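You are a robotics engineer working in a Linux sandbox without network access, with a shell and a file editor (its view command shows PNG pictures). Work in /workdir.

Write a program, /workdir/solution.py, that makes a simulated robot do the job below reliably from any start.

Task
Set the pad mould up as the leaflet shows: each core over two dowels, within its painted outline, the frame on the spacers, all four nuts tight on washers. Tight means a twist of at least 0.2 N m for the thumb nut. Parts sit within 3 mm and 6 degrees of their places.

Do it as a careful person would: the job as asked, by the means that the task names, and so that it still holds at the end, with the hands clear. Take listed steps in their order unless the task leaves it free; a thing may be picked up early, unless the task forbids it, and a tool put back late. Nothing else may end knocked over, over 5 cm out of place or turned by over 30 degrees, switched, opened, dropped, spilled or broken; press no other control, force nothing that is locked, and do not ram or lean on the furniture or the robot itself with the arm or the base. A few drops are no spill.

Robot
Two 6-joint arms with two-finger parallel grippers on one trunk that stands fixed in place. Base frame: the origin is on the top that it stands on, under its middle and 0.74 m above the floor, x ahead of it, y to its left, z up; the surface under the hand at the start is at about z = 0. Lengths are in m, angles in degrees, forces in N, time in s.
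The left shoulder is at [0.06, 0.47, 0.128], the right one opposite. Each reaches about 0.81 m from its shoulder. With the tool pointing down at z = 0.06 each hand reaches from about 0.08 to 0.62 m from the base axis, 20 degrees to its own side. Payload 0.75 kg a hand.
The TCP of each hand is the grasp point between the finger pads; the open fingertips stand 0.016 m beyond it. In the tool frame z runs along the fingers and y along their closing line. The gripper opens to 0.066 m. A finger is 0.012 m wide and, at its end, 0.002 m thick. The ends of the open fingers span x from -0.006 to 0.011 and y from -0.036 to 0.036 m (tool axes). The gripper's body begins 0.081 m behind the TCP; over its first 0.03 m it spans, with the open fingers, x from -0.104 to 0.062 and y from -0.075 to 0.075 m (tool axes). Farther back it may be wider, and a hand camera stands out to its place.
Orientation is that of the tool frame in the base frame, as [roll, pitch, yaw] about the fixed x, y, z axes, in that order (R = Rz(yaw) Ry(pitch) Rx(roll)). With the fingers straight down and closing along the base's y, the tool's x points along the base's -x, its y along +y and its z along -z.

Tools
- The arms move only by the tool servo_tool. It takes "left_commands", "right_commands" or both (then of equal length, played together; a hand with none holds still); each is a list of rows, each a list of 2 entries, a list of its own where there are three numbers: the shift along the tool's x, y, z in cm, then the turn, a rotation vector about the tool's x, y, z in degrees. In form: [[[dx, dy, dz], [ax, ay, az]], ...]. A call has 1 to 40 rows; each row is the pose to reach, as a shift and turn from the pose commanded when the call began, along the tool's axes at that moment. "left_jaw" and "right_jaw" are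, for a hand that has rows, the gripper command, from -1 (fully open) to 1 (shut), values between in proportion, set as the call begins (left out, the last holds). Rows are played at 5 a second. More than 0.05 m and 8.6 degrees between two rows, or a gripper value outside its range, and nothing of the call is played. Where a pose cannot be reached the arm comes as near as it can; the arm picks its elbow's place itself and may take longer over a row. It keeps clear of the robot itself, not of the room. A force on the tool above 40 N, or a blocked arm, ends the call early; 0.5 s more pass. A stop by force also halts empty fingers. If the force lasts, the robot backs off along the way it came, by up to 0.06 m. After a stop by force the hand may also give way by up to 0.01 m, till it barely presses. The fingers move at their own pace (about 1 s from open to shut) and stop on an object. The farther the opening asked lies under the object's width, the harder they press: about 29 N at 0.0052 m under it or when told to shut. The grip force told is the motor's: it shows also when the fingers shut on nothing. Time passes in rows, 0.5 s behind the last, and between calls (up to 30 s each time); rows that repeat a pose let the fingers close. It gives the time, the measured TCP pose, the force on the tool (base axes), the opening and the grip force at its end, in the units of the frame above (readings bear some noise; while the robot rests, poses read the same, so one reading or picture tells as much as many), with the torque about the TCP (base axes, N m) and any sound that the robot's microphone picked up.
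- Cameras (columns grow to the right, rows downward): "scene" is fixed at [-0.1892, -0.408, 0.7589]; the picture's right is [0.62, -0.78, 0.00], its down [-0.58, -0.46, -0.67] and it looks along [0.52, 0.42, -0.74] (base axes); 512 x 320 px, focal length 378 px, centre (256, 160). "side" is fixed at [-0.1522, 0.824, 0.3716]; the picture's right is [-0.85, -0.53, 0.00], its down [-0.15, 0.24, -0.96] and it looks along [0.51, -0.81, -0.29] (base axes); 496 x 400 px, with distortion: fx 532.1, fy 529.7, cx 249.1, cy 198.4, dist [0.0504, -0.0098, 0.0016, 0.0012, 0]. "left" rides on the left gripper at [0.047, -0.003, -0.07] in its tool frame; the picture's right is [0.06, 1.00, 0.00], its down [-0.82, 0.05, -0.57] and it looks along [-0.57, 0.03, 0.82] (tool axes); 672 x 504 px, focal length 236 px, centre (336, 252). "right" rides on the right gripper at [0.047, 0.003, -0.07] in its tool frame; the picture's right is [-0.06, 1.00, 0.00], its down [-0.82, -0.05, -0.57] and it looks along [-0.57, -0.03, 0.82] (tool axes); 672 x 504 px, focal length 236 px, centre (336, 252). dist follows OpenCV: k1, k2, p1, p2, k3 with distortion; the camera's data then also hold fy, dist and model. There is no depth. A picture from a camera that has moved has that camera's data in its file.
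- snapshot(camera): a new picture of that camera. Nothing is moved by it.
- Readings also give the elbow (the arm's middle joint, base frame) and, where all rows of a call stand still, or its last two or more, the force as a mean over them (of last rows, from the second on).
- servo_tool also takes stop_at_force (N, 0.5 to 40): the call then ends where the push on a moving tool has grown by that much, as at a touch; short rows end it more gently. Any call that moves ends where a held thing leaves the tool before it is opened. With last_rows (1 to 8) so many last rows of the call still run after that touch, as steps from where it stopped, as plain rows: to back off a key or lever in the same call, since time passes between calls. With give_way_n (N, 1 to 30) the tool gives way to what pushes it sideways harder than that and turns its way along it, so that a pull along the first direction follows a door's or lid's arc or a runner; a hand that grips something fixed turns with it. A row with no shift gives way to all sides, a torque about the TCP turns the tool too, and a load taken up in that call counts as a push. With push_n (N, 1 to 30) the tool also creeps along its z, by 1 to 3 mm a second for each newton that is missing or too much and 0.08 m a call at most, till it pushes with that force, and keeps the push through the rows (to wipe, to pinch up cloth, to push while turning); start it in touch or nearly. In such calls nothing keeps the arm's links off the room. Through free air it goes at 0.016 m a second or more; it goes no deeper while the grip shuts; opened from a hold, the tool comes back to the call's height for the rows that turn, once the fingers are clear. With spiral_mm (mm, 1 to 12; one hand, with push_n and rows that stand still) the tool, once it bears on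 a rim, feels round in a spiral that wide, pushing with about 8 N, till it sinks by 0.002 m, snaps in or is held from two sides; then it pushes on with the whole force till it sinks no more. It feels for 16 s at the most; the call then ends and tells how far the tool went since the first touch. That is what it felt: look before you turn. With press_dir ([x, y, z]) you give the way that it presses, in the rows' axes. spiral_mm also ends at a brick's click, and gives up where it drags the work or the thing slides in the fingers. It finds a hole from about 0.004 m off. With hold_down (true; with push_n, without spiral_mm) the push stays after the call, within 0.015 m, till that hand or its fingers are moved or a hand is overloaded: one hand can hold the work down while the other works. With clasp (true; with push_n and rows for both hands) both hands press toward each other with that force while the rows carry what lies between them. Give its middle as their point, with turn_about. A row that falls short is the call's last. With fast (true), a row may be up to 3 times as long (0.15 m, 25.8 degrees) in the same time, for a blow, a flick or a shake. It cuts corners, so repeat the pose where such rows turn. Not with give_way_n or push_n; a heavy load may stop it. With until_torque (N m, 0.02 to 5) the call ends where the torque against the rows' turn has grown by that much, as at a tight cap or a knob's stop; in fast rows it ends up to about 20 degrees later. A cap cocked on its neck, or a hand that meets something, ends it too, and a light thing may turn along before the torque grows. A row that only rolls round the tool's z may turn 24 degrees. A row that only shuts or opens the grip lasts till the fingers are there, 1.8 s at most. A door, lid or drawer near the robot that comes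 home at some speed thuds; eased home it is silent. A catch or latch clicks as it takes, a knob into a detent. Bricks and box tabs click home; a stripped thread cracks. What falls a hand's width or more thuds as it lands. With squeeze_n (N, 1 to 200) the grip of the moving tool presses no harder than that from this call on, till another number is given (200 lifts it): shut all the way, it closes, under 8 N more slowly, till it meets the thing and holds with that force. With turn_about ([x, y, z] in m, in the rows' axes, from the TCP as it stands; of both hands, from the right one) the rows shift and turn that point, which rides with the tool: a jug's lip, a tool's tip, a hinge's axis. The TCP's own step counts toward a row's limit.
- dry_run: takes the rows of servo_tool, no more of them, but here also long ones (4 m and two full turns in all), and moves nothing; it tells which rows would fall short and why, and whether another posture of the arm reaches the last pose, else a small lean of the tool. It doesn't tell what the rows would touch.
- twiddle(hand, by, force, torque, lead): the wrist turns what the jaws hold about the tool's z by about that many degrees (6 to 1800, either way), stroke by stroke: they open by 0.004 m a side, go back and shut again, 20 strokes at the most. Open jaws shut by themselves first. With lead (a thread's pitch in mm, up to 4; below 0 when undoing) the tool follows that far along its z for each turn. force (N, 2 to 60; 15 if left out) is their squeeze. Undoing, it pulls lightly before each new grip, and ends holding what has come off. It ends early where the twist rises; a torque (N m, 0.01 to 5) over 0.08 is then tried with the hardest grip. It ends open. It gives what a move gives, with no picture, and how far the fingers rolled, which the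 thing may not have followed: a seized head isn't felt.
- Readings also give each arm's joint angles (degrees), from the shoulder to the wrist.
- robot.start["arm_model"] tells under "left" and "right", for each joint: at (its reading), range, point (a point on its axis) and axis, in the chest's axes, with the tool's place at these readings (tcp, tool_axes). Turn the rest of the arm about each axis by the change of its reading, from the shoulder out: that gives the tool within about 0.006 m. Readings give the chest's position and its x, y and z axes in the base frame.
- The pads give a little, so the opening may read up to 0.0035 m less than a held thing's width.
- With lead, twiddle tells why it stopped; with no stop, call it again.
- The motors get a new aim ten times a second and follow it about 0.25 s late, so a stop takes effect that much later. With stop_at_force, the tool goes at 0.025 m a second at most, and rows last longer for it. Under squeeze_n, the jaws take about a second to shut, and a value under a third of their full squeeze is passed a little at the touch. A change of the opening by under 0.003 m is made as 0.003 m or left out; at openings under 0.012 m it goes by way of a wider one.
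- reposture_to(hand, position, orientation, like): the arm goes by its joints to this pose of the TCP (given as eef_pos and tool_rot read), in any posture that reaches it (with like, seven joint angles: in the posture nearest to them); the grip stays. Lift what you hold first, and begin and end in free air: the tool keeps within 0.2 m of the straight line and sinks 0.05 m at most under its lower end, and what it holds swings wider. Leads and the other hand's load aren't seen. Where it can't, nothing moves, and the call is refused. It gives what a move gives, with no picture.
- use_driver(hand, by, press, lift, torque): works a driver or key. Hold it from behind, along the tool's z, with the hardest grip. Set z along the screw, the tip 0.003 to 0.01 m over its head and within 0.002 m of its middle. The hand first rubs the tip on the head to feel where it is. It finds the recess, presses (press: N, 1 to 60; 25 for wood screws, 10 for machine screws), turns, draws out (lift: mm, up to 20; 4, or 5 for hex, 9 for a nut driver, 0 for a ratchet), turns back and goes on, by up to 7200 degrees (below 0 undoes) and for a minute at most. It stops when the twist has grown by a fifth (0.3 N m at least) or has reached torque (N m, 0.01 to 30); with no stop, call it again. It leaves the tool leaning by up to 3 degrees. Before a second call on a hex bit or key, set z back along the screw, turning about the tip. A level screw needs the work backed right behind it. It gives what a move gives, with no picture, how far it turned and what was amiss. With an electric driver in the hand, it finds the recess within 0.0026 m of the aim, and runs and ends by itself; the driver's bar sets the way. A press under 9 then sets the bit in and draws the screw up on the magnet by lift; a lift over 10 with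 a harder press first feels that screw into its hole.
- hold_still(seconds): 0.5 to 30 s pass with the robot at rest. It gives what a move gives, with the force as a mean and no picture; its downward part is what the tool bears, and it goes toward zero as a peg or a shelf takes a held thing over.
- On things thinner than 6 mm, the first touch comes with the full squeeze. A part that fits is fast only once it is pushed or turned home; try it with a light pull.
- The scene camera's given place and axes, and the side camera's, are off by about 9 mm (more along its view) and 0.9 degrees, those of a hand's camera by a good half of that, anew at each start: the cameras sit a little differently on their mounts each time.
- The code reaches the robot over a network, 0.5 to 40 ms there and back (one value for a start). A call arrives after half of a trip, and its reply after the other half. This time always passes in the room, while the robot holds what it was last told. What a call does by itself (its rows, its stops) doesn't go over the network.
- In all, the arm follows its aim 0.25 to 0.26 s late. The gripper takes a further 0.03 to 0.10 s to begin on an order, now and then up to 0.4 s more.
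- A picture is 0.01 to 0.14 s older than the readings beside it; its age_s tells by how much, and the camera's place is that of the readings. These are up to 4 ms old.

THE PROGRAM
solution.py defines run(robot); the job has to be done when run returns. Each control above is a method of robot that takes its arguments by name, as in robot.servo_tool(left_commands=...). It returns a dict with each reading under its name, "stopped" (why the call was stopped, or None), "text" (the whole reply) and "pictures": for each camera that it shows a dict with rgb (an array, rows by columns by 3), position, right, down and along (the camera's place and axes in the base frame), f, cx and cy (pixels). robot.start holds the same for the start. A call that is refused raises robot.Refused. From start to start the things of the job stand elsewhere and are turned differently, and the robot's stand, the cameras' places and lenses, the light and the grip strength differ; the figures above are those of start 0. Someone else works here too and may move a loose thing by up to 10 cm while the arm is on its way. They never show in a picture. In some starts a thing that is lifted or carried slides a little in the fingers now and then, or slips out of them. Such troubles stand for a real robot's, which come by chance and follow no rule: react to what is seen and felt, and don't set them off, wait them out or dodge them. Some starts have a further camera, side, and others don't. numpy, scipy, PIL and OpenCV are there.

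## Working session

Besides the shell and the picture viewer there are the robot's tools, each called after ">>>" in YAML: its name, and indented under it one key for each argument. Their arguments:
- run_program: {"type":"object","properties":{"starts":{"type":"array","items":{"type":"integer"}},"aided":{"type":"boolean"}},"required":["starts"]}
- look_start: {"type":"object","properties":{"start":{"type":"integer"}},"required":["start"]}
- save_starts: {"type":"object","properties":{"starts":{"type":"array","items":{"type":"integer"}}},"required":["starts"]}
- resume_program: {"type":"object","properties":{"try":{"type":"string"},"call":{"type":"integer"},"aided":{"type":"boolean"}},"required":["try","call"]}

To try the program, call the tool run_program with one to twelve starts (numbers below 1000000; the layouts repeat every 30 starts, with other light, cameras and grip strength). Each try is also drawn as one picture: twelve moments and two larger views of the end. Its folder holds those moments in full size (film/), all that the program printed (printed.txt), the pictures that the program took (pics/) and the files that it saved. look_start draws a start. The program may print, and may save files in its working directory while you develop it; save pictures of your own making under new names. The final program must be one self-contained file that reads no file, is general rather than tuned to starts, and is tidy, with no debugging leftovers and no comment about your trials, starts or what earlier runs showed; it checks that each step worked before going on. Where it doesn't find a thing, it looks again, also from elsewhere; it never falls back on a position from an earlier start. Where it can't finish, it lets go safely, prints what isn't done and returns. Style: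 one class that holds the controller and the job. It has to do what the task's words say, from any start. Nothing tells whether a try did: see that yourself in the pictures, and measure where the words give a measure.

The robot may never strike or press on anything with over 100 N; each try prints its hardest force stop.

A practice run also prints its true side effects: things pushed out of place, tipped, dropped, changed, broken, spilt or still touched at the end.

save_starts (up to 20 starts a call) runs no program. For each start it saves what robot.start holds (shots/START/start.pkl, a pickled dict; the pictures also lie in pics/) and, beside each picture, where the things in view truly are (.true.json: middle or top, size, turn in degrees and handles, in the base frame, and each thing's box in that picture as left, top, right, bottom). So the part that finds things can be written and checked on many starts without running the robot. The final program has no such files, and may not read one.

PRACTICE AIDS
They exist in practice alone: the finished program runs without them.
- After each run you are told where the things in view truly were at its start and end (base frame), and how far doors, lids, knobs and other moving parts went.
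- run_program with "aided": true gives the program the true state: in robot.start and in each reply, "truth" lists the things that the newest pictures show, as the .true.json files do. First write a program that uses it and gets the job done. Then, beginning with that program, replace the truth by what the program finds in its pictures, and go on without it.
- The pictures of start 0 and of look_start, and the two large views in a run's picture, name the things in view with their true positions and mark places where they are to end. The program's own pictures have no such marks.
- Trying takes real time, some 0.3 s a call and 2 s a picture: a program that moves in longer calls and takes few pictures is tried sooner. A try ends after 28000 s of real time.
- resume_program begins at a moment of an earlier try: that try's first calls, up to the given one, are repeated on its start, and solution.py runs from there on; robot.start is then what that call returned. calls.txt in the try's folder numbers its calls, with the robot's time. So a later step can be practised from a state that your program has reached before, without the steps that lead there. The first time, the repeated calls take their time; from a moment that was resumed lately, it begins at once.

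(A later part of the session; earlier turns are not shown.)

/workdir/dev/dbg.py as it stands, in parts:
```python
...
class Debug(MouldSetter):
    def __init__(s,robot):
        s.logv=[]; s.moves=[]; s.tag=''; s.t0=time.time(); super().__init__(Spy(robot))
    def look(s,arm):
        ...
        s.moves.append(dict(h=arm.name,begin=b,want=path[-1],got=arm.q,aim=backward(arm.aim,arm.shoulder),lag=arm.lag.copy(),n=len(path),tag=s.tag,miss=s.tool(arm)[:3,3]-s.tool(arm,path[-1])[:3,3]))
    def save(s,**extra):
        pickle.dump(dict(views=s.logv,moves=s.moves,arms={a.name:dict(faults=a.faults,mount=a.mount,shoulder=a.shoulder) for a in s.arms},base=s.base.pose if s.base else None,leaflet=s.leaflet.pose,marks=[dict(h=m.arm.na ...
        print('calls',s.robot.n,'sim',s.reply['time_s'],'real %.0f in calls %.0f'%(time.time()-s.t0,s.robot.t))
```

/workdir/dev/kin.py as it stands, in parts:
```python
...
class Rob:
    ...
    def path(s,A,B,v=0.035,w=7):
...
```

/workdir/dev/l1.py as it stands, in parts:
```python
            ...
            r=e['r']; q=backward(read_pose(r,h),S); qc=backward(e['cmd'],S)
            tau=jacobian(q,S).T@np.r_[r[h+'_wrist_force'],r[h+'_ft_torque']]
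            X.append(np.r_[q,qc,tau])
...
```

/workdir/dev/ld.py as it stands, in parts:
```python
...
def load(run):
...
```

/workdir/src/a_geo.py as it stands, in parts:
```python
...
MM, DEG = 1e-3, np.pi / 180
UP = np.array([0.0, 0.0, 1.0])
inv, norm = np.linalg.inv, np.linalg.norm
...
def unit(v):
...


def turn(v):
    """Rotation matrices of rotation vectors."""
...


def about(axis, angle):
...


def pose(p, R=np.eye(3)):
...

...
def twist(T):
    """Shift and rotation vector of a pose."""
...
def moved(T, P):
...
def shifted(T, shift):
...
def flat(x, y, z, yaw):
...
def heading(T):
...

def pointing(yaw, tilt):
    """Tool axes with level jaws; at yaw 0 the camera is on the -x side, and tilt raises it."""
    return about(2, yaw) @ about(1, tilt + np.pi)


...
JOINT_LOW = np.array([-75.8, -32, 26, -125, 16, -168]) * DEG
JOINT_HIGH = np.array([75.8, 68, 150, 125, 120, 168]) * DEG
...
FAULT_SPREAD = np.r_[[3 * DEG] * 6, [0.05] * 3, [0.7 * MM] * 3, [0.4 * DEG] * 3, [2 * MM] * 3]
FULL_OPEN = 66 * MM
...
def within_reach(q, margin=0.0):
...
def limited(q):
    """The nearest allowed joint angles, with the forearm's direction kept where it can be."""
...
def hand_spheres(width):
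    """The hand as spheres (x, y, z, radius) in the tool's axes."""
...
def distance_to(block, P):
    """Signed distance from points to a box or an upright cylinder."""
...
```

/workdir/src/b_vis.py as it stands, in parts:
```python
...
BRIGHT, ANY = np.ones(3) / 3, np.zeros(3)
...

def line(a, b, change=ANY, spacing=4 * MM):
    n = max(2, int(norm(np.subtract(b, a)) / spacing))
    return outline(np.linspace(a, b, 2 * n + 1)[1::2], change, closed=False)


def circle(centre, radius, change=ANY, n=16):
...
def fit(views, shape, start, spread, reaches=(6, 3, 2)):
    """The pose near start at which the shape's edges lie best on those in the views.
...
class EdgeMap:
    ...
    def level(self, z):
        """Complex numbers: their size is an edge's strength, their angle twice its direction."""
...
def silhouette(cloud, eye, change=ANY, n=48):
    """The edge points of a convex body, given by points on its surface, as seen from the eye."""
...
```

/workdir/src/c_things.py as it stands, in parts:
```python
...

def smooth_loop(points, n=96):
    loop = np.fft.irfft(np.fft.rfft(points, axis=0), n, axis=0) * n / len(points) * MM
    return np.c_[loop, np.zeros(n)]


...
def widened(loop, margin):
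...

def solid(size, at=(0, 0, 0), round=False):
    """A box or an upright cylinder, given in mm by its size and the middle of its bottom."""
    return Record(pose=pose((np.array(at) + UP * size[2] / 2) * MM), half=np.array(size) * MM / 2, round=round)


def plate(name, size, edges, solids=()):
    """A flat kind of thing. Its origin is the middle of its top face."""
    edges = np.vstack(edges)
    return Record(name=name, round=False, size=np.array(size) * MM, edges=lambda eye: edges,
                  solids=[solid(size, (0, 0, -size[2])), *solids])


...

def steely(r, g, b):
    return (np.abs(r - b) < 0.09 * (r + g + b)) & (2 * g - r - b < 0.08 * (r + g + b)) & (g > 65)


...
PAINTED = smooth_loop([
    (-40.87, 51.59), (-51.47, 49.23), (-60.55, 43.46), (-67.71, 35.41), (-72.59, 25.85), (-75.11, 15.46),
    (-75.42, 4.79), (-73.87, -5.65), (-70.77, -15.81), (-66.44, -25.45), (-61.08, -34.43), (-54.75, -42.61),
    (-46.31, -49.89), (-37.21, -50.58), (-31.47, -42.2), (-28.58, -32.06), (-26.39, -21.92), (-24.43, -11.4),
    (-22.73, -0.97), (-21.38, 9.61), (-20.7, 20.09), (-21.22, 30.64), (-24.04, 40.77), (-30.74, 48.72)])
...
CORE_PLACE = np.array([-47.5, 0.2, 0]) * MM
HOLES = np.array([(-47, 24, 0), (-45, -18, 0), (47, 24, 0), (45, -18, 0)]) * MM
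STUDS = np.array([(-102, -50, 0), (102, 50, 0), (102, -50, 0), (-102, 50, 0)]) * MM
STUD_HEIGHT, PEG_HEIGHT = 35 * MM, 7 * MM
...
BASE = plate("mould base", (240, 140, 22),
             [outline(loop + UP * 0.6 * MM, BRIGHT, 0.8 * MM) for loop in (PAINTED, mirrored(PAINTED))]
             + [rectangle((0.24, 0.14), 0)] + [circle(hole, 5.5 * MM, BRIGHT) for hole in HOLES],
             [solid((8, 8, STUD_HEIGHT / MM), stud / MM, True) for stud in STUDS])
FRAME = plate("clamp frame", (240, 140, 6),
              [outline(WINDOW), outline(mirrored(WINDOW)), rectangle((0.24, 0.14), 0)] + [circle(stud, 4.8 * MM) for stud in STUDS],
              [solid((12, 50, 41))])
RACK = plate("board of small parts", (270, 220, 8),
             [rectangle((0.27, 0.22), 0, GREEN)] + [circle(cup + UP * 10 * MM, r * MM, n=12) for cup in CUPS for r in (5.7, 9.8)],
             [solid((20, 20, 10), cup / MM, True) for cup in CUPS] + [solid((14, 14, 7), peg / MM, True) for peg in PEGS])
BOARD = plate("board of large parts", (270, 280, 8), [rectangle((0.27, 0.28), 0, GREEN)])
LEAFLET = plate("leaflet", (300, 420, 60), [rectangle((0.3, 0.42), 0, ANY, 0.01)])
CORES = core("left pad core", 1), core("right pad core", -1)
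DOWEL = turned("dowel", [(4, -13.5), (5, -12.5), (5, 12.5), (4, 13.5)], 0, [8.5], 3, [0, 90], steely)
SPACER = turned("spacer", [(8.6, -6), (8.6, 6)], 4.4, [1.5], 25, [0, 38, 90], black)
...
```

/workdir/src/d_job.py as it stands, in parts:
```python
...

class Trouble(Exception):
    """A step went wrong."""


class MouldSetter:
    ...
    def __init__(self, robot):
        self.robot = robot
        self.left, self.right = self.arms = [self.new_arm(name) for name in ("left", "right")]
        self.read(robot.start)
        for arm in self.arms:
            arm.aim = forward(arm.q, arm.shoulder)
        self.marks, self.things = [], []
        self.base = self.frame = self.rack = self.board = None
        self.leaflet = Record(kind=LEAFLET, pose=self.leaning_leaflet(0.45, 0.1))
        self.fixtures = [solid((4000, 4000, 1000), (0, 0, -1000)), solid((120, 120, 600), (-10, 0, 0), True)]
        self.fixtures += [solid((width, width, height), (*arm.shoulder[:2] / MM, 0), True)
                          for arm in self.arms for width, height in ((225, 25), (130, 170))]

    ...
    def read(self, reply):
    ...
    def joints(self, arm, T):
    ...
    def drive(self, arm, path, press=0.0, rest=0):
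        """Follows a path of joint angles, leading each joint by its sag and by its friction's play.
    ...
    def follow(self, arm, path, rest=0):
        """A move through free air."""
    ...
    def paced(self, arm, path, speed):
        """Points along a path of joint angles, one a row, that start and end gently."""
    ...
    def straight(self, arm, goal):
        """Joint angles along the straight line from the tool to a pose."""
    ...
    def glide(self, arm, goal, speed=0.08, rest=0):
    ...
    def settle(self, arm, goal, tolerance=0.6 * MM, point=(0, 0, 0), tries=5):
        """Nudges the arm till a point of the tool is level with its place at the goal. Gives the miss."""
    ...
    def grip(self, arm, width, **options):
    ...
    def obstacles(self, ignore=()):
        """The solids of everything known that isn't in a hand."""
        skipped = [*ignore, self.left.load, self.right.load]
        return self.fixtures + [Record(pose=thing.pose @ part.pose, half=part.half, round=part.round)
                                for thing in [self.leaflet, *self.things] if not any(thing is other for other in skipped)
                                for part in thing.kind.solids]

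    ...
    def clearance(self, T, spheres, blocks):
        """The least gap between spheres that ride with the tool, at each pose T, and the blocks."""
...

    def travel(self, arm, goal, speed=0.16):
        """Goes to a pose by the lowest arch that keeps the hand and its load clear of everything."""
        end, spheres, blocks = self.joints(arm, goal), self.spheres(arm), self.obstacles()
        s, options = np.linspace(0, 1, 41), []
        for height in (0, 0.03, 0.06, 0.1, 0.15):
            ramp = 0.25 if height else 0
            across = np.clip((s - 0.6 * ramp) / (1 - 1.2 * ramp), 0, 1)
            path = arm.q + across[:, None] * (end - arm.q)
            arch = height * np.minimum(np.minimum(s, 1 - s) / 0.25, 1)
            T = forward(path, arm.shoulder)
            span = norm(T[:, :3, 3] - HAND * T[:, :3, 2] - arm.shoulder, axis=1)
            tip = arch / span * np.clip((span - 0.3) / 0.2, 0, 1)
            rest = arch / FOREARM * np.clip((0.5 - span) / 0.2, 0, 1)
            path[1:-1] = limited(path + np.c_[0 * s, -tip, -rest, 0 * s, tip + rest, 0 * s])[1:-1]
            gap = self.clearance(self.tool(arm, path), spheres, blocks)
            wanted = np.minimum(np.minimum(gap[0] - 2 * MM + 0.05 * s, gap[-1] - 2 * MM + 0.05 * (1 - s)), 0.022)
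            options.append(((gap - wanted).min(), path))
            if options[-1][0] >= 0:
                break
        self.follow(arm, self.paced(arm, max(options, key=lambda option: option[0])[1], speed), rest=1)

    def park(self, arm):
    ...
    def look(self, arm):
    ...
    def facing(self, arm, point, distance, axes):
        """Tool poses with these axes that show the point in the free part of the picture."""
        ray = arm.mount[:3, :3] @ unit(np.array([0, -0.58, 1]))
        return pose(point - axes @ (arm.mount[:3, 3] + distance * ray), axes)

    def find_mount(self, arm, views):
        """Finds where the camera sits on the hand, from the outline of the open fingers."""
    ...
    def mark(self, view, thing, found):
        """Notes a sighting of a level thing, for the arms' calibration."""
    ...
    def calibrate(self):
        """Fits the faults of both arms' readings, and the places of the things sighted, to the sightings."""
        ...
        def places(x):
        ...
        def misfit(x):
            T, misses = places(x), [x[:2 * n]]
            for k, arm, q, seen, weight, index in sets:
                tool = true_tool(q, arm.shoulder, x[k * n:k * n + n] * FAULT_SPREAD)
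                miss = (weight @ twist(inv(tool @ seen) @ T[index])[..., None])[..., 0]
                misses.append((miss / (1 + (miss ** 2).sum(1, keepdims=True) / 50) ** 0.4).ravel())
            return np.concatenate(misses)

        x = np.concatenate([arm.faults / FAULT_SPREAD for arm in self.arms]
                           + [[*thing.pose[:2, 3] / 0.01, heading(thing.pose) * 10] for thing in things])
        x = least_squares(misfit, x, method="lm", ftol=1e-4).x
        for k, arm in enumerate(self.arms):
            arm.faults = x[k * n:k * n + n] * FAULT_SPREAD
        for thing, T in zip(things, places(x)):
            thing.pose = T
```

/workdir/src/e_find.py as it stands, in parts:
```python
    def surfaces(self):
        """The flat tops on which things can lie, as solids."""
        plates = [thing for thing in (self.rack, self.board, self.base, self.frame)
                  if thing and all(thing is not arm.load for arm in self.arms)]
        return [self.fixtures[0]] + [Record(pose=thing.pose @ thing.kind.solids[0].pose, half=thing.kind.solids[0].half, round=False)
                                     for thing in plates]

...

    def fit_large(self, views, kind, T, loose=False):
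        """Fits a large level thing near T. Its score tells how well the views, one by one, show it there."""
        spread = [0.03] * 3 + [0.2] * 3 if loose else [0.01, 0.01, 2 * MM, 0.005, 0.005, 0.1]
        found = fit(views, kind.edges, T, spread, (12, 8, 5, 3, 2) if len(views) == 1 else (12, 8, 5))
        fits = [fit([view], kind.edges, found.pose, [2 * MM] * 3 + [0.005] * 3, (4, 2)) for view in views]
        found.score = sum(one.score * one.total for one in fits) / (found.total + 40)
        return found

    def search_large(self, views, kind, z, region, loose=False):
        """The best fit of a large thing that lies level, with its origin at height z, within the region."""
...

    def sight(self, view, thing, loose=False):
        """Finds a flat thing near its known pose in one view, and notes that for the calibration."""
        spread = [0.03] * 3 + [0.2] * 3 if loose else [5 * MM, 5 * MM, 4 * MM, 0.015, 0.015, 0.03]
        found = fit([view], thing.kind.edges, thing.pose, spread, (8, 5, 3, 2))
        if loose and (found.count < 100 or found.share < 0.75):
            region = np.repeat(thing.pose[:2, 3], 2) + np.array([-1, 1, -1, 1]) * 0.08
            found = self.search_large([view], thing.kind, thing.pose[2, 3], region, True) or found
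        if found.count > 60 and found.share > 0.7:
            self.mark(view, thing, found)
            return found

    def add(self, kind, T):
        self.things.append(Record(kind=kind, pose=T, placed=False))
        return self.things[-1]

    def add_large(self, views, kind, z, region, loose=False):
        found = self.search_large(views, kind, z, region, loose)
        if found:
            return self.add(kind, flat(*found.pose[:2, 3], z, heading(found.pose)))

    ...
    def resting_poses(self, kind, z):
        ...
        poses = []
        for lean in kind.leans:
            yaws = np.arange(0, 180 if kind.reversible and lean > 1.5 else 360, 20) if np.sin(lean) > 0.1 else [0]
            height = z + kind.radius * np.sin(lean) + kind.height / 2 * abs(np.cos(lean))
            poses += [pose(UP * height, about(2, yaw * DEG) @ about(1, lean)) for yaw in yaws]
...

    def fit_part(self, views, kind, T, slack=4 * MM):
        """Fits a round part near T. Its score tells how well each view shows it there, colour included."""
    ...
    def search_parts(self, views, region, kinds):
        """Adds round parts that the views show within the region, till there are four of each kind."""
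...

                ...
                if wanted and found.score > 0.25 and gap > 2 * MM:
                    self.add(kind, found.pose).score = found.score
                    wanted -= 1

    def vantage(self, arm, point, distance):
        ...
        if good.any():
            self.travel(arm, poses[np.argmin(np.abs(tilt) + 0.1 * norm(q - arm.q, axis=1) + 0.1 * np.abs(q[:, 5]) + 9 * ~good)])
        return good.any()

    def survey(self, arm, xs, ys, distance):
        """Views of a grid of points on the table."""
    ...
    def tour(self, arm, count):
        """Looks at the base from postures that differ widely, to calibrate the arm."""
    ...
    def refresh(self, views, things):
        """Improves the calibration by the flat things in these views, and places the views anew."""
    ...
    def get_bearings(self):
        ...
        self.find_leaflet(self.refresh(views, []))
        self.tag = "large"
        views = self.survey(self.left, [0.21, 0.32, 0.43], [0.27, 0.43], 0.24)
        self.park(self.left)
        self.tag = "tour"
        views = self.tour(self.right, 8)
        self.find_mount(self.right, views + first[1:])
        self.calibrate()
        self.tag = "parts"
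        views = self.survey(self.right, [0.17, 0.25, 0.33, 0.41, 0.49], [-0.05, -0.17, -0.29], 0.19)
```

```bash
cd /workdir/src; python - <<'E'
s=open('c_things.py').read()
a=s.index('def plate('); b=s.index('def steely')
s=s[:a]+'''def new_kind(name, edges, solids, **more):
    """A kind of thing: its edges as seen from a place in its own axes, its solids, and spheres that fill them."""
    spheres = []
    for part in solids:
        r = part.half.min()
        steps = [np.linspace(r - half, half - r, 1 + int(np.ceil((half - r) / (8 * MM)))) for half in part.half]
        spheres += [(*point, r) for point in moved(part.pose, np.array(np.meshgrid(*steps)).reshape(3, -1).T)]
    return Record(**{"round": False, "symmetries": np.eye(4)[None], **more},
                  name=name, edges=edges, solids=solids, spheres=np.array(spheres))


def grasps(holds, spins, pitches, pinch=PINCH):
    """Tool poses, in a thing's axes, that pinch it at one of the points given in mm."""
    return np.array([pose(np.array(hold) * MM, pointing(spin * DEG, pitch * DEG)) @ pose(-pinch)
                     for hold in holds for spin in spins for pitch in pitches])


def plate(name, size, edges, solids=(), **more):
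    """A flat kind of thing. Its origin is the middle of its top face."""
    edges = np.vstack(edges)
    return new_kind(name, lambda eye: edges, [solid(size, (0, 0, -size[2])), *solids],
                    size=np.array(size) * MM, rise=size[2] * MM, **more)


def turned(name, profile, bore, holds, leans, coloured, pinch=PINCH):
    """A round kind of part, from radii and heights in mm. Its origin is its middle, z its axis.

    It is pinched at the heights in holds and may be found at these leans. coloured tells which
    colours can be its own.
    """
    radius, rise = np.max(profile, 0)
    rims = [circle(UP * z * MM, r * MM, n=32) for r, z in profile]
    cloud = np.vstack(rims)[:, :3]

    def edges(eye):
        if not bore:
            # A solid steel pin mirrors its surroundings: it shows by its end, or as a bar on its shadow.
            if abs(eye[2]) > 0.55 * norm(eye):
                return circle(UP * np.sign(eye[2]) * (rise - 0.5) * MM, (radius - 0.5) * MM)
            return silhouette(cloud, eye, -BRIGHT, 40)
        found = [silhouette(cloud, eye, n=40)]
        for rim in (rims[0][::2], rims[-1][::2]):
            if (eye[2] - rim[0, 2]) * np.sign(rim[0, 2]) > 0.3 * norm(eye):
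                found.append(rim[((eye - 2 * rim[:, :3])[:, :2] * rim[:, :2]).sum(1) > 0])
                found.append(circle(UP * rim[0, 2], bore * MM, n=12))
        return np.vstack(found)

    ends = [0, np.pi] if profile[0][0] == profile[-1][0] else [0]
    return new_kind(name, edges, [solid((2 * radius, 2 * radius, 2 * rise), (0, 0, -rise), True)], round=True,
                    radius=radius * MM, rise=rise * MM, width=2 * radius * MM, cloud=cloud, leans=np.array(leans) * DEG,
                    coloured=coloured, face=circle(UP * (rise - 1) * MM, (bore + radius) / 2 * MM, n=12)[:, :3],
                    symmetries=np.array([pose(0 * UP, about(1, end) @ about(2, spin * DEG))
                                         for end in ends for spin in range(0, 360, 15)]),
                    grasps=grasps(np.outer(holds, UP), [0], range(-135, 136, 5), pinch))


def core(name, side):
    """A pad core. Its origin lies in its bottom face, between its holes."""
    foot, crown = widened(PAINTED, -1.6 * MM) - CORE_PLACE, np.array([-0.9, 11, 0]) * MM
    cloud = np.vstack([crown + (foot - crown) * scale + UP * z * MM for z, scale in (
        (0, 1), (18, 1), (23, 0.967), (27, 0.89), (30, 0.8), (33, 0.665), (35, 0.35), (36, 0.1))]) * [side, 1, 1]
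    solids = [solid((size, size, height), (x * side, y, 0), True)
              for size, height, x, y in ((52, 33, 0, 22), (52, 33, 0, 2), (42, 30, 1.5, -17), (26, 26, 5, -37))]
    return new_kind(name, lambda eye: silhouette(cloud, eye, n=80), solids, rise=0, width=51 * MM, cloud=cloud,
                    grasps=grasps([(-0.6 * side, 11, 11)], [-90, 90], range(-35, 36, 5)))


'''+s[b:]
s=s.replace('''def smooth_loop''','''PINCH = np.array([3, 0, 11]) * MM


def smooth_loop''')
s=s.replace('''              [solid((12, 50, 41))])''','''              [solid((12, 50, 41))], width=12 * MM, grasps=grasps([(0, 0, 20)], [-90, 90], range(-30, 31, 5)))''')
a=s.index('DOWEL = turned')
s=s[:a]+'''DOWEL = turned("dowel", [(4, -13.5), (5, -12.5), (5, 12.5), (4, 13.5)], 0, [8.5, 3], [0, 90], steely)
SPACER = turned("spacer", [(8.6, -6), (8.6, 6)], 4.4, [1.5], [0, 38, 90], black)
WASHER = turned("washer", [(11.6, -3), (11.6, 3)], 4.4, [1], [0, 25], steely)
NUT = turned("thumb nut", [(7.5, -7), (12.5, -3), (12.5, 7)], 4.2, [2], [0, 42, 90, 180], brassy, PINCH * [0.3, 1, 1])
'''
open('c_things.py','w').write(s)

s=open('e_find.py').read()
s=s.replace('''180 if kind.reversible and lean > 1.5 else 360''','''180 if kind is not NUT and lean > 1.5 else 360''').replace('kind.height / 2 * abs','kind.rise * abs')
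s=s.replace("        ray = arm","        ray = arm")
s=s.replace("np.abs(tilt) + 0.1 * norm(q - arm.q","np.abs(tilt - 10 * DEG) + 0.1 * norm(q - arm.q")
s=s.replace("self.add(kind, found.pose).score = found.score","self.add(kind, levelled(found.pose)).score = found.score")
a=s.index('''        self.tag = "large"''')
s=s[:a]+'''        self.tag = "large"
        views = self.survey(self.left, [0.16, 0.26, 0.36, 0.46], [0.24, 0.36, 0.48], 0.24)
        self.park(self.left)
        self.board = self.add_large(views, BOARD, BOARD.rise, (0.15, 0.55, 0.15, 0.6))
        self.frame = self.add_large(views, FRAME, BOARD.rise + FRAME.rise, (0.1, 0.6, 0.1, 0.65))
        views = self.refresh(views, [self.base, self.board, self.frame])
        self.cores = [self.add_large(views, kind, BOARD.rise, (0.1, 0.6, 0.1, 0.65)) for kind in CORES]
        self.tag = "tour"
        views = self.tour(self.right, 8)
        self.find_mount(self.right, views + first[1:])
        self.calibrate()
        self.tag = "parts"
        views = self.survey(self.right, [0.26, 0.4], [-0.12, -0.3], 0.28)
        self.rack = self.add_large(views, RACK, RACK.rise, (0.15, 0.55, -0.45, 0))
        self.refresh(views, [self.rack])
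        x, y = self.rack.pose[:2, 3]
        views = self.survey(self.right, x + np.arange(-0.26, 0.15, 0.08), y + np.array([0.115, 0, -0.115]), 0.19)
        views = self.refresh(views, [self.rack, self.base])
        self.search_parts(views, (0.02, x + 0.2, y - 0.26, y + 0.24), [NUT, WASHER, SPACER, DOWEL])
        self.refresh(views, [thing for thing in self.things if thing.kind.round and thing.pose[2, 2] > 0.999])
'''
a=s.index('    def sight('); b=s.index('    def add(')
s=s[:a]+'''    def sight(self, view, thing, loose=False):
        """Finds a level thing near its known pose in one view, and notes that for the calibration."""
        if thing.kind.round:
            found = fit([view], thing.kind.edges, thing.pose, [2 * MM] * 3 + [0] * 3, (4, 2))
            good = found.count > 14 and found.share > 0.7
            found.information[:3, :3] *= 0.5
            found.information[3:] = found.information[:, 3:] = 0
        else:
            spread = [0.03] * 3 + [0.2] * 3 if loose else [5 * MM, 5 * MM, 4 * MM, 0.015, 0.015, 0.03]
            found = fit([view], thing.kind.edges, thing.pose, spread, (8, 5, 3, 2))
            if loose and (found.count < 100 or found.share < 0.75):
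                region = np.repeat(thing.pose[:2, 3], 2) + np.array([-1, 1, -1, 1]) * 0.08
                found = self.search_large([view], thing.kind, thing.pose[2, 3], region, True) or found
            good = found.count > 60 and found.share > 0.65
        if good:
            self.mark(view, thing, found)
        return good

'''+s[b:]
open('e_find.py','w').write(s)
s=open('a_geo.py').read()
s=s.replace('''def pointing(''','''def levelled(T):
    """The pose of a round thing, turned about its axis so that its y axis is level."""
    return pose(T[:3, 3], about(2, np.arctan2(T[1, 2], T[0, 2])) @ about(1, np.arccos(np.clip(T[2, 2], -1, 1))))


def pointing(''')
open('a_geo.py','w').write(s)
s=open('d_job.py').read()
s=s.replace('''        x = least_squares(misfit, x, method="lm", ftol=1e-4).x
''','''        x = least_squares(misfit, x, method="lm", ftol=1e-4).x
''').replace('''            T, misses = places(x), [x[:2 * n]]
''','''            T, misses = places(x), [x[:2 * n], (x - start)[2 * n:] * 0.05]
''').replace('''        x = np.concatenate([arm.faults / FAULT_SPREAD for arm in self.arms]
                           + [[*thing.pose[:2, 3] / 0.01, heading(thing.pose) * 10] for thing in things])
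        x = least_squares(misfit, x,''','''        start = np.concatenate([arm.faults / FAULT_SPREAD for arm in self.arms]
                               + [[*thing.pose[:2, 3] / 0.01, heading(thing.pose) * 10] for thing in things])
        x = least_squares(misfit, start,''')
open('d_job.py','w').write(s)
E
cat > f_plan.py <<'E'

    # ------------------------------------------------------------------------------ planning

    def opening(self, kind):
        return min(kind.width + (9 if kind.round else 16) * MM, FULL_OPEN)

    def stances(self, arm, thing, T, holds, blocks=None):
        """For a thing at pose T and each hold on it: the cost of the best tool pose, and that pose.

        The pose is raised a little where the fingertips would meet the top below them.
        """
        poses = (T @ thing.kind.symmetries)[:, None] @ holds
        tilt = np.arccos(np.clip(-poses[..., 2, 2], -1, 1))
        cost = np.full(tilt.shape, np.inf)
        good = (tilt < 57 * DEG) & (np.abs(poses[..., 2, 1]) < 0.14)
        low, high = self.joints(arm, poses[good]), self.joints(arm, shifted(poses[good], UP * HOVER))
        fair = within_reach(low, 1 * DEG) & within_reach(high) & (np.abs(low - high).max(1) < 35 * DEG)
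        good[good] = fair
        if good.any():
            hand, tops, P = hand_spheres(self.opening(thing.kind)), self.surfaces(thing, 1.5 * MM), poses[good]
            tips = hand[:, 2] > 0
            lift = np.clip(0.7 * MM - self.clearance(P, hand[tips], tops), 0, 3.5 * MM)
            P = shifted(P, UP * lift[:, None])
            blocks = [part for part in self.obstacles([thing]) if not part.flat]
            gap = np.minimum(np.minimum(self.clearance(P, hand[~tips], tops), self.clearance(P, hand, blocks)),
                             self.clearance(shifted(P, UP * 0.012), hand, blocks))
            strain = np.maximum(8 * DEG - np.minimum(low - JOINT_LOW, JOINT_HIGH - low)[fair].min(1), 0) / (8 * DEG)
            cost[good] = np.where((gap > 1.5 * MM) & (self.clearance(P, hand[tips], tops) > 0.3 * MM),
                                  (tilt[good] / (20 * DEG)) ** 2 + 4 * np.exp(-gap / (5 * MM)) + 2 * strain ** 2
                                  + 0.2 * lift / MM + 0.1 * low[fair, 5] ** 2, np.inf)
            poses[good] = P
        return cost, poses

    def spots(self, thing, arm):
        """Roomy, flat places within the arm's reach at which the thing can be set down."""
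        x, y = np.meshgrid(np.arange(0.19, 0.48, 0.01), np.arange(-0.36, 0.5, 0.01))
        points = np.c_[x.ravel(), y.ravel(), 0 * x.ravel()]
        size = norm(thing.kind.spheres[:, :2], axis=1).max() + thing.kind.spheres[0, 3]
        points[:, 2] = self.ground(points, size + 6 * MM, thing)
        good = (points[:, 2] == self.ground(points, -size - 6 * MM, thing)) & (norm(points - arm.shoulder, axis=1) < 0.63)
        good &= norm(points[:, None] - moved(self.base.pose, HOLES), axis=2).min(1) > size + 0.015
        if self.frame is not thing and not self.frame.placed:
            good &= distance_to(self.surfaces()[-1], points) > size
        room = np.min([distance_to(part, points + UP * 5 * MM) for part in self.obstacles([thing]) if not part.flat], 0) - size
        worth = np.where(good & (room > 0.012), np.minimum(room, 0.035) - 0.05 * np.abs(points[:, 1]) - 0.2 * points[:, 2], -np.inf)
        chosen = []
        while len(chosen) < 20 and np.isfinite(worth.max()):
            chosen.append(points[np.argmax(worth)])
            worth[norm(points - chosen[-1], axis=1) < 0.035 + 0.15 * abs(chosen[-1][1])] = -np.inf
        return chosen

    def rests(self, thing, arm, lying):
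        """Poses in which the thing can be set down, standing or lying."""
        kind, spots = thing.kind, self.spots(thing, arm)
        yaws = np.arange(0, 360, 45) * DEG
        if not kind.round:
            return [flat(*(spot + UP * kind.rise), yaw) for spot in spots[::3] for yaw in yaws]
        if lying:
            return [pose(spot + UP * kind.radius, about(2, yaw) @ about(1, np.pi / 2)) for spot in spots[::4] for yaw in yaws]
        return [pose(spot + UP * kind.rise) for spot in spots]

    def relay(self, arm, thing, holds, costs, goal_costs):
        """The best way to set the thing down, from one of these holds, so that it can go on from there.

        Gives the cost, the number of the hold and the thing's pose.
        """
        kind, best = thing.kind, (np.inf, 0, None)
        fair = np.flatnonzero(np.isfinite(costs))
        # From a hold that lets it stand up, it can also be handed on once more.
        further = np.where(kind.grasps[:, 2, 2] < -0.6, 4 * RELAY_COST, np.inf)
        for lying in (False, True) if len(fair) else ():
            for T in self.rests(thing, arm, lying):
                there = costs[fair] + self.stances(arm, thing, T, holds[fair])[0].min(0) + RELAY_COST
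                for other, onward in zip(self.arms, goal_costs):
                    onward = np.minimum(onward, further) if lying else onward
                    useful = there.min() + onward < min(best[0], there.min() + onward.min() + 8)
                    if useful.any():
                        cost = there.min() + (self.stances(other, thing, T, kind.grasps[useful])[0].min(0) + onward[useful]).min()
                        best = min(best, (cost, fair[np.argmin(there)], T), key=lambda option: option[0])
            if np.isfinite(best[0]):
                break
        return best

    def goal_costs(self, thing, goal):
        """For each arm and each hold, the cost of putting the thing in its place."""
        return [self.goal_stances(arm, thing, goal, thing.kind.grasps)[0].min(0) for arm in self.arms]

    def goal_stances(self, arm, thing, goal, holds):
        """As stances, at a place of the mould; poses from which the camera sees more of the base cost less."""
        cost, poses = self.stances(arm, thing, goal.pose, holds)
        outward = unit((goal.pose - self.base.pose)[:3, 3] * [1, 1, 0])
        if thing.kind.round:
            cost = cost + 0.5 * (1 + poses[..., :3, 0] @ outward) + np.where(np.isin(np.arange(len(cost)), np.arange(24)), 0, np.inf)[:, None]
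        return cost, poses

    def plan(self, things, goal):
        """Which of the things to take with which arm, by which tool pose, and where to bring it."""
        goal_costs, options, picks = self.goal_costs(things[0], goal), [], []
        for thing in things:
            for arm, onward in zip(self.arms, goal_costs):
                cost, poses = self.stances(arm, thing, thing.pose, thing.kind.grasps)
                for name, T in thing.failed:
                    cost += 6 * (name == arm.name) * np.exp(-norm((poses - T)[..., :3, :3], axis=(2, 3)) / 0.5)
                poses, cost = poses[cost.argmin(0), np.arange(cost.shape[1])], cost.min(0)
                options.append(((cost + onward).min(), arm, thing, poses[np.argmin(cost + onward)], None))
                picks.append((cost.min() + 5 * (1 - abs(thing.pose[2, 2])), arm, thing, poses, cost))
        for least, arm, thing, poses, cost in sorted(picks, key=lambda pick: pick[0]):
            if least + RELAY_COST + np.min(goal_costs) + 1 < min(option[0] for option in options):
                total, k, rest = self.relay(arm, thing, thing.kind.grasps, cost, goal_costs)
                options.append((total, arm, thing, poses[k], rest))
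                if np.isfinite(total):
                    break
        cost, *best = min(options, key=lambda option: option[0])
        if not np.isfinite(cost):
            raise Trouble(f"no hand can bring a {things[0].kind.name} to its place")
        return best
E
python - <<'E'
s=open('/workdir/src/e_find.py').read()
a=s.index('    def surfaces'); b=s.index('    def fit_large')
s=s[:a]+'''    def surfaces(self, ignore=None, margin=0.0):
        """The solids on whose tops things can lie, widened by a margin."""
        return [Record(pose=part.pose, half=part.half + [margin, margin, 0], round=False)
                for part in self.obstacles([ignore]) if part.flat]

    def ground(self, points, margin=0.0, ignore=None):
        """The height of the highest flat top within margin of the points."""
        height = np.zeros(np.shape(points)[:-1])
        for top in self.surfaces(ignore, margin):
            over = (np.abs(moved(inv(top.pose), points)[..., :2]) < top.half[:2]).all(-1)
            height = np.maximum(height, over * (top.pose[2, 3] + top.half[2]))
        return height

'''+s[b:]
s=s.replace("placed=False))","placed=False, failed=[]))")
open('/workdir/src/e_find.py','w').write(s)
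s=open('/workdir/src/d_job.py').read()
s=s.replace("half=part.half, round=part.round)","half=part.half, round=part.round, flat=part.flat)")
s=s.replace("solid((4000, 4000, 1000), (0, 0, -1000))","solid((4000, 4000, 1000), (0, 0, -1000), flat=True)")
s=s.replace('''class Trouble''','''HOVER = 0.04
RELAY_COST = 3.5


class Trouble''')
open('/workdir/src/d_job.py','w').write(s)
s=open('/workdir/src/c_things.py').read()
s=s.replace('''def solid(size, at=(0, 0, 0), round=False):
    """A box or an upright cylinder, given in mm by its size and the middle of its bottom."""''','''def solid(size, at=(0, 0, 0), round=False, flat=False):
    """A box or an upright cylinder, by its size and the middle of its bottom in mm. Things can lie on a flat one."""''').replace("* MM / 2, round=round)","* MM / 2, round=round, flat=flat)")
s=s.replace("[solid(size, (0, 0, -size[2])), *solids]","[solid(size, (0, 0, -size[2]), flat=name != \"leaflet\"), *solids]")
open('/workdir/src/c_things.py','w').write(s)
s=open('/workdir/src/f_plan.py').read()
s=s.replace("good &= distance_to(self.surfaces()[-1], points) > size","good &= distance_to(FRAME.solids[0], moved(inv(self.frame.pose), points)) > size")
open('/workdir/src/f_plan.py','w').write(s)
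E
cat > g_handle.py <<'E'

    # ------------------------------------------------------------------------------ handling

    def lower(self, arm, goal, heights, point=(0, 0, 0), speed=0.04):
        """Comes down on a pose in stages, so that the joints' lag is learnt on the way."""
        for height in heights:
            self.glide(arm, shifted(goal, UP * height), speed, rest=1)
        return self.settle(arm, shifted(goal, UP * heights[-1]), point=point)

    def rise(self, arm, height, speed=0.06):
        q = limited(self.straight(arm, shifted(self.tool(arm), UP * height)))
        self.follow(arm, self.paced(arm, q, speed), rest=1)

    def relocate(self, view, thing):
        """Finds the thing anew, close to where it should be, in one view."""
        kind = thing.kind
        if kind.round:
            found = self.fit_part([view], kind, thing.pose, 3 * MM)
            good = found.score > 0.2
        else:
            found = fit([view], kind.edges, thing.pose, [5 * MM, 5 * MM, 1 * MM, 0.003, 0.003, 0.05], (8, 5, 3, 2))
            good = found.score > 0.3
        self.note('relocate', kind.name, '%.2f' % found.score, (found.pose - thing.pose)[:3, 3] / MM)
        return found.pose if good else None

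    def pick(self, arm, thing, grasp):
        """Takes the thing up by this tool pose. Tells whether the hand holds it."""
        kind, hold = thing.kind, inv(thing.pose) @ grasp
        self.bring_in(arm)
        self.travel(arm, shifted(grasp, UP * HOVER), width=FULL_OPEN)
        T = self.relocate(self.look(arm), thing)
        if T is None:
            return False
        grasp = T @ hold
        self.grip(arm, self.opening(kind))
        top = moved(T, kind.spheres[:, :3])[:, 2].max() + kind.spheres[:, 3].max() + 3 * MM
        clear = max(top - moved(grasp, [3 * MM, 0, 0.016])[2], 6 * MM)
        self.lower(arm, grasp, [clear + 8 * MM, clear], PINCH)
        self.glide(arm, grasp, 0.03, rest=1)
        self.note('at grasp', (moved(self.tool(arm), PINCH) - moved(grasp, PINCH)) / MM)
        self.grip(arm, 0)
        self.note('width', arm.width / MM)
        if not -4 * MM < arm.width - kind.width < 2.5 * MM:
            self.grip(arm, self.opening(kind))
            self.rise(arm, HOVER)
            return False
        arm.load, arm.held = thing, self.centred(kind, inv(self.tool(arm)) @ T)
        self.rise(arm, HOVER)
        return self.check_load(arm, self.look(arm))

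    def centred(self, kind, held):
        """The pose in the hand after the jaws have squared and centred the thing."""
        axis = 2 if kind.round else 1
        middle = moved(held, moved(kind.grasps[0], PINCH))
        square = turn(np.cross(held[:3, axis], unit(held[:3, axis] * [1, 0, 1])))
        return pose(middle * [1, 0, 1], square) @ pose(-middle) @ held

    def check_load(self, arm, view):
        """Measures how the thing sits in the hand."""
        kind, tool = arm.load.kind, self.tool(arm, view.q)
        edges = lambda eye: reposed(kind.edges(moved(inv(local), eye)), local)
        middle = pose(PINCH)
        local = inv(middle) @ arm.held
        found = fit([view], edges, tool @ middle, [1.5 * MM, 0.3 * MM, 1 * MM, 0.005, 0.05, 0.005], (6, 4, 2))
        self.note('in hand', '%.2f' % found.score, twist(inv(tool @ middle) @ found.pose) / [MM, MM, MM, DEG, DEG, DEG], 'w %.1f' % (arm.width / MM))
        self.shown(view, [(tool @ arm.held, kind.edges), (found.pose @ local, kind.edges)])
        return True

    def bring_in(self, arm):
        """Parks the other arm, if it is out."""
        other = self.left if arm is self.right else self.right
        if other.side * self.tool(other)[1, 3] < 0.3:
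            self.park(other)

    def let_go(self, arm, T):
        thing = arm.load
        self.grip(arm, self.opening(thing.kind))
        arm.load, thing.pose, thing.failed = None, T, []
        self.rise(arm, HOVER)

    def set_down(self, arm, rest):
        thing = arm.load
        cost, poses = self.stances(arm, thing, rest, inv(arm.held)[None])
        goal = poses[np.argmin(cost), 0]
        self.travel(arm, shifted(goal, UP * HOVER))
        self.check_load(arm, self.look(arm))
        self.lower(arm, goal, [0.012, 4 * MM])
        self.drive(arm, self.paced(arm, self.straight(arm, shifted(goal, -UP * 0.5 * MM)), 0.015), rest=1)
        T = self.tool(arm) @ arm.held
        self.let_go(arm, shifted(rest, (T - rest)[:3, 3] * [1, 1, 0]))

    def mount_edges(self):
        """The edges of the mould, as far as it is built, in the base's axes."""
        tops = np.vstack([circle(stud + UP * STUD_HEIGHT, 3.2 * MM, n=10) for stud in STUDS])
        if self.frame.placed:
            return np.vstack([reposed(FRAME.edges(UP), inv(self.base.pose) @ self.frame.pose), tops])
        return np.vstack([BASE.edges(UP), tops])

    def insert(self, arm, goal):
        """Puts the held thing in its place."""
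        thing = arm.load
        cost, poses = self.goal_stances(arm, thing, goal, inv(arm.held)[None])
        k = np.argmin(cost)
        seat, stance = goal.pose @ thing.kind.symmetries[k], poses[k, 0]
        spare = (stance - seat @ inv(arm.held))[2, 3]
        self.travel(arm, self.tool(arm, limited(self.joints(arm, shifted(stance, UP * (goal.depth + 0.045))))))
        view, edges = self.look(arm), self.mount_edges()
        found = fit([view], lambda eye: edges, self.base.pose, [2 * MM, 2 * MM, 1.5 * MM, 0.005, 0.005, 0.01], (6, 4, 2))
        seat = found.pose @ inv(self.base.pose) @ seat
        self.note('mould %d %.2f' % (found.count, found.share), (seat - goal.pose)[:3, 3] / MM)
        self.shown(view, [(found.pose, edges)])
        self.check_load(arm, view)
        stance, tip = seat @ inv(arm.held), moved(arm.held, -UP * thing.kind.rise)
        miss = self.lower(arm, stance, goal.depth + np.array([0.02, 8 * MM, 2.5 * MM]), tip)
        self.note('over', miss / MM)
        self.shown(self.look(arm), [(found.pose, edges), (self.tool(arm) @ arm.held, thing.kind.edges)])
        return stance, spare

    def sink(self, arm, stance, height, press=0.0):
        """Moves down to this height over the stance. Gives the height reached."""
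        self.drive(arm, self.paced(arm, self.straight(arm, shifted(stance, UP * height)), 0.02), press, rest=1)
        self.note('sink', '%.1f' % (height / MM), (self.tool(arm) - stance)[:3, 3] / MM, self.reply[arm.name + '_wrist_force'])
        return (self.tool(arm) - stance)[2, 3]
E
python - <<'E'
s=open('/workdir/src/d_job.py').read()
s=s.replace('''    def travel(self, arm, goal, speed=0.16):
        """Goes to a pose by the lowest arch that keeps the hand and its load clear of everything."""
''','''    def travel(self, arm, goal, speed=0.16, width=None):
        """Goes to a pose by the lowest arch that keeps the hand and its load clear of everything."""
        if width is not None and abs(arm.width - width) > 2 * MM:
            self.grip(arm, width)
''')
open('/workdir/src/d_job.py','w').write(s)
s=open('/workdir/src/b_vis.py').read()
s=s.replace('''def line(a''','''def reposed(edges, T):
    return np.c_[moved(T, edges[:, :3]), edges[:, 3:6] @ T[:3, :3].T, edges[:, 6:]]


def line(a''',1)
open('/workdir/src/b_vis.py','w').write(s)
s=open('/workdir/dev/dbg.py').read()
s=s.replace('''    def save(s''','''    def note(s,*a):
        s.out.write(' '.join(['%d'%s.robot.n]+[str(np.round(x,1)).replace('  ',' ') if isinstance(x,(np.ndarray,float,list)) else str(x) for x in a])+'\\n'); s.out.flush()
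    def shown(s,view,items):
        s.logv[view.index].setdefault('items',[]).extend([(T,E((inv(T)@view.camera)[:3,3])[:,:3] if callable(E) else E[:,:3]) for T,E in items])
    def state(s,name):
        keep={k:v for k,v in s.__dict__.items() if k not in('robot','logv','moves','out','reply')}
        import io
        kinds={id(k):k.name for k in (BASE,FRAME,RACK,BOARD,LEAFLET,*CORES,DOWEL,SPACER,WASHER,NUT)}
        class P(pickle.Pickler):
            def persistent_id(_,o): return kinds.get(id(o))
        P(open(name,'wb')).dump(keep); s.note('STATE',name)
    def restore(s,name):
        kinds={k.name:k for k in (BASE,FRAME,RACK,BOARD,LEAFLET,*CORES,DOWEL,SPACER,WASHER,NUT)}
        class U(pickle.Unpickler):
            def persistent_load(_,n): return kinds[n]
        s.__dict__.update(U(open(name,'rb')).load()); s.t0=time.time()
    def save(s''').replace("s.logv=[];","s.out=open('notes.txt','w'); s.logv=[];")
open('/workdir/dev/dbg.py','w').write(s)
E
cd ..; sh dev/mk.sh; cat > solution.py <<'E'
import sys; sys.path.insert(0,'/workdir/dev')
from dbg import *
def run(robot):
    J=Debug(robot)
    try:
        J.tag='tour'; J.get_bearings(); J.state('s0.pkl')
        J.note([sum(m.arm is a for m in J.marks) for a in J.arms])
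        for t in J.things: J.note(t.kind.name,t.pose[:3,3]*1000,float(np.arccos(min(t.pose[2,2],1))/DEG),'%.2f'%getattr(t,'score',0))
    finally: J.save()
E
```

```text
(no output)
```

>>> run_program:
  starts: [1,5,23]

```text
start 1: the program ran to its end; ended at 159 s after 104 calls; force stops 0; side effects: none; picture: runs/013_start1/film.png
truly, at the start (base frame, m): mould base middle [0.343, 0.107, 0.029], turned -97.0 degrees; left pad core middle [0.269, 0.327, 0.026], turned -180.0 degrees; right pad core middle [0.229, 0.494, 0.026], turned -100.0 degrees; clamp frame middle [0.484, 0.443, 0.032], turned -15.0 degrees; dowel pin middle [0.206, -0.11, 0.005], turned -69.0 degrees; spacer sleeve middle [0.361, -0.053, 0.008], turned -179.0 degrees; thick washer middle [0.323, -0.099, 0.018], turned 90.0 degrees; dowel pin middle [0.258, -0.107, 0.022], turned 61.0 degrees; spacer sleeve middle [0.483, -0.2, 0.014], turned -65.0 degrees; thick washer middle [0.323, -0.153, 0.018], turned 90.0 degrees; dowel pin middle [0.445, -0.182, 0.022], turned -166.0 degrees; spacer sleeve middle [0.481, -0.138, 0.014], turned -100.0 degrees; thick washer middle [0.323, -0.207, 0.018], turned 90.0 degrees; dowel pin middle [0.425, -0.248, 0.022], turned 162.0 degrees; spacer sleeve middle [0.44, -0.221, 0.014], turned -7.0 degrees; thick washer middle [0.323, -0.261, 0.018], turned 90.0 degrees
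truly, at the end (base frame, m): mould base middle [0.343, 0.107, 0.029], turned -97.0 degrees; left pad core middle [0.269, 0.327, 0.026], turned -180.0 degrees; right pad core middle [0.229, 0.494, 0.026], turned -100.0 degrees; clamp frame middle [0.484, 0.443, 0.032], turned -15.0 degrees; dowel pin middle [0.206, -0.11, 0.005], turned -69.0 degrees; spacer sleeve middle [0.361, -0.053, 0.008], turned -179.0 degrees; thick washer middle [0.323, -0.099, 0.018], turned 90.0 degrees; dowel pin middle [0.258, -0.107, 0.022], turned 61.0 degrees; spacer sleeve middle [0.483, -0.2, 0.014], turned -65.0 degrees; thick washer middle [0.323, -0.153, 0.018], turned 90.0 degrees; dowel pin middle [0.445, -0.182, 0.022], turned -166.0 degrees; spacer sleeve middle [0.481, -0.138, 0.014], turned -100.0 degrees; thick washer middle [0.323, -0.207, 0.018], turned 90.0 degrees; dowel pin middle [0.425, -0.248, 0.022], turned 162.0 degrees; spacer sleeve middle [0.44, -0.221, 0.014], turned -7.0 degrees; thick washer middle [0.323, -0.261, 0.018], turned 90.0 degrees
calls 104 sim 159.2 real 102 in calls 67

start 5: the program ran to its end; ended at 141 s after 104 calls; force stops 0; side effects: none; picture: runs/013_start5/film.png
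truly, at the start (base frame, m): mould base middle [0.244, 0.013, 0.029], turned 167.0 degrees; left pad core middle [0.276, 0.219, 0.026], turned -178.0 degrees; right pad core middle [0.245, 0.381, 0.026], turned -107.0 degrees; clamp frame middle [0.411, 0.292, 0.032], turned -88.0 degrees; dowel pin middle [0.427, -0.362, 0.022], turned -101.0 degrees; spacer sleeve middle [0.387, -0.199, 0.014], turned 90.0 degrees; thick washer middle [0.323, -0.199, 0.018], turned 90.0 degrees; dowel pin middle [0.465, -0.289, 0.022], turned -149.0 degrees; spacer sleeve middle [0.39, -0.287, 0.014], turned 90.0 degrees; thick washer middle [0.323, -0.253, 0.018], turned 90.0 degrees; dowel pin middle [0.499, -0.171, 0.014], turned 27.0 degrees; spacer sleeve middle [0.475, -0.204, 0.014], turned -171.0 degrees; thick washer middle [0.323, -0.307, 0.018], turned 90.0 degrees; dowel pin middle [0.467, -0.332, 0.022], turned -144.0 degrees; spacer sleeve middle [0.486, -0.243, 0.014], turned -93.0 degrees; thick washer middle [0.323, -0.361, 0.018], turned 90.0 degrees
truly, at the end (base frame, m): mould base middle [0.244, 0.013, 0.029], turned 167.0 degrees; left pad core middle [0.276, 0.219, 0.026], turned -178.0 degrees; right pad core middle [0.245, 0.381, 0.026], turned -107.0 degrees; clamp frame middle [0.411, 0.292, 0.032], turned -88.0 degrees; dowel pin middle [0.427, -0.362, 0.022], turned -101.0 degrees; spacer sleeve middle [0.387, -0.199, 0.014], turned 90.0 degrees; thick washer middle [0.323, -0.199, 0.018], turned 90.0 degrees; dowel pin middle [0.465, -0.289, 0.022], turned -149.0 degrees; spacer sleeve middle [0.39, -0.287, 0.014], turned 90.0 degrees; thick washer middle [0.323, -0.253, 0.018], turned 90.0 degrees; dowel pin middle [0.499, -0.171, 0.014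], turned 27.0 degrees; spacer sleeve middle [0.475, -0.204, 0.014], turned -171.0 degrees; thick washer middle [0.323, -0.307, 0.018], turned 90.0 degrees; dowel pin middle [0.467, -0.332, 0.022], turned -144.0 degrees; spacer sleeve middle [0.486, -0.243, 0.014], turned -93.0 degrees; thick washer middle [0.323, -0.361, 0.018], turned 90.0 degrees
calls 104 sim 141.3 real 94 in calls 61

start 23: the program ran to its end; ended at 149 s after 104 calls; force stops 0; side effects: none; picture: runs/013_start23/film.png
truly, at the start (base frame, m): mould base middle [0.23, 0.093, 0.029], turned 52.0 degrees; left pad core middle [0.238, 0.312, 0.026], turned -171.0 degrees; right pad core middle [0.221, 0.485, 0.026], turned -133.0 degrees; clamp frame middle [0.357, 0.395, 0.032], turned -90.0 degrees; dowel pin middle [0.354, -0.275, 0.022], turned 167.0 degrees; spacer sleeve middle [0.311, -0.072, 0.014], turned 113.0 degrees; thick washer middle [0.273, -0.099, 0.018], turned 90.0 degrees; dowel pin middle [0.426, -0.209, 0.022], turned 164.0 degrees; spacer sleeve middle [0.431, -0.262, 0.014], turned -86.0 degrees; thick washer middle [0.273, -0.153, 0.018], turned 90.0 degrees; dowel pin middle [0.409, -0.049, 0.005], turned 2.0 degrees; spacer sleeve middle [0.214, -0.129, 0.014], turned -149.0 degrees; thick washer middle [0.273, -0.207, 0.018], turned 90.0 degrees; dowel pin middle [0.424, -0.134, 0.022], turned -114.0 degrees; spacer sleeve middle [0.439, -0.101, 0.014], turned 174.0 degrees; thick washer middle [0.273, -0.261, 0.018], turned 90.0 degrees
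truly, at the end (base frame, m): mould base middle [0.23, 0.093, 0.029], turned 52.0 degrees; left pad core middle [0.238, 0.312, 0.026], turned -171.0 degrees; right pad core middle [0.221, 0.485, 0.026], turned -133.0 degrees; clamp frame middle [0.357, 0.395, 0.032], turned -90.0 degrees; dowel pin middle [0.354, -0.275, 0.022], turned 167.0 degrees; spacer sleeve middle [0.311, -0.072, 0.014], turned 113.0 degrees; thick washer middle [0.273, -0.099, 0.018], turned 90.0 degrees; dowel pin middle [0.426, -0.209, 0.022], turned 164.0 degrees; spacer sleeve middle [0.431, -0.262, 0.014], turned -86.0 degrees; thick washer middle [0.273, -0.153, 0.018], turned 90.0 degrees; dowel pin middle [0.409, -0.049, 0.005], turned 2.0 degrees; spacer sleeve middle [0.214, -0.129, 0.014], turned -149.0 degrees; thick washer middle [0.273, -0.207, 0.018], turned 90.0 degrees; dowel pin middle [0.424, -0.134, 0.022], turned -114.0 degrees; spacer sleeve middle [0.439, -0.101, 0.014], turned 174.0 degrees; thick washer middle [0.273, -0.261, 0.018], turned 90.0 degrees
calls 104 sim 148.9 real 95 in calls 63
```

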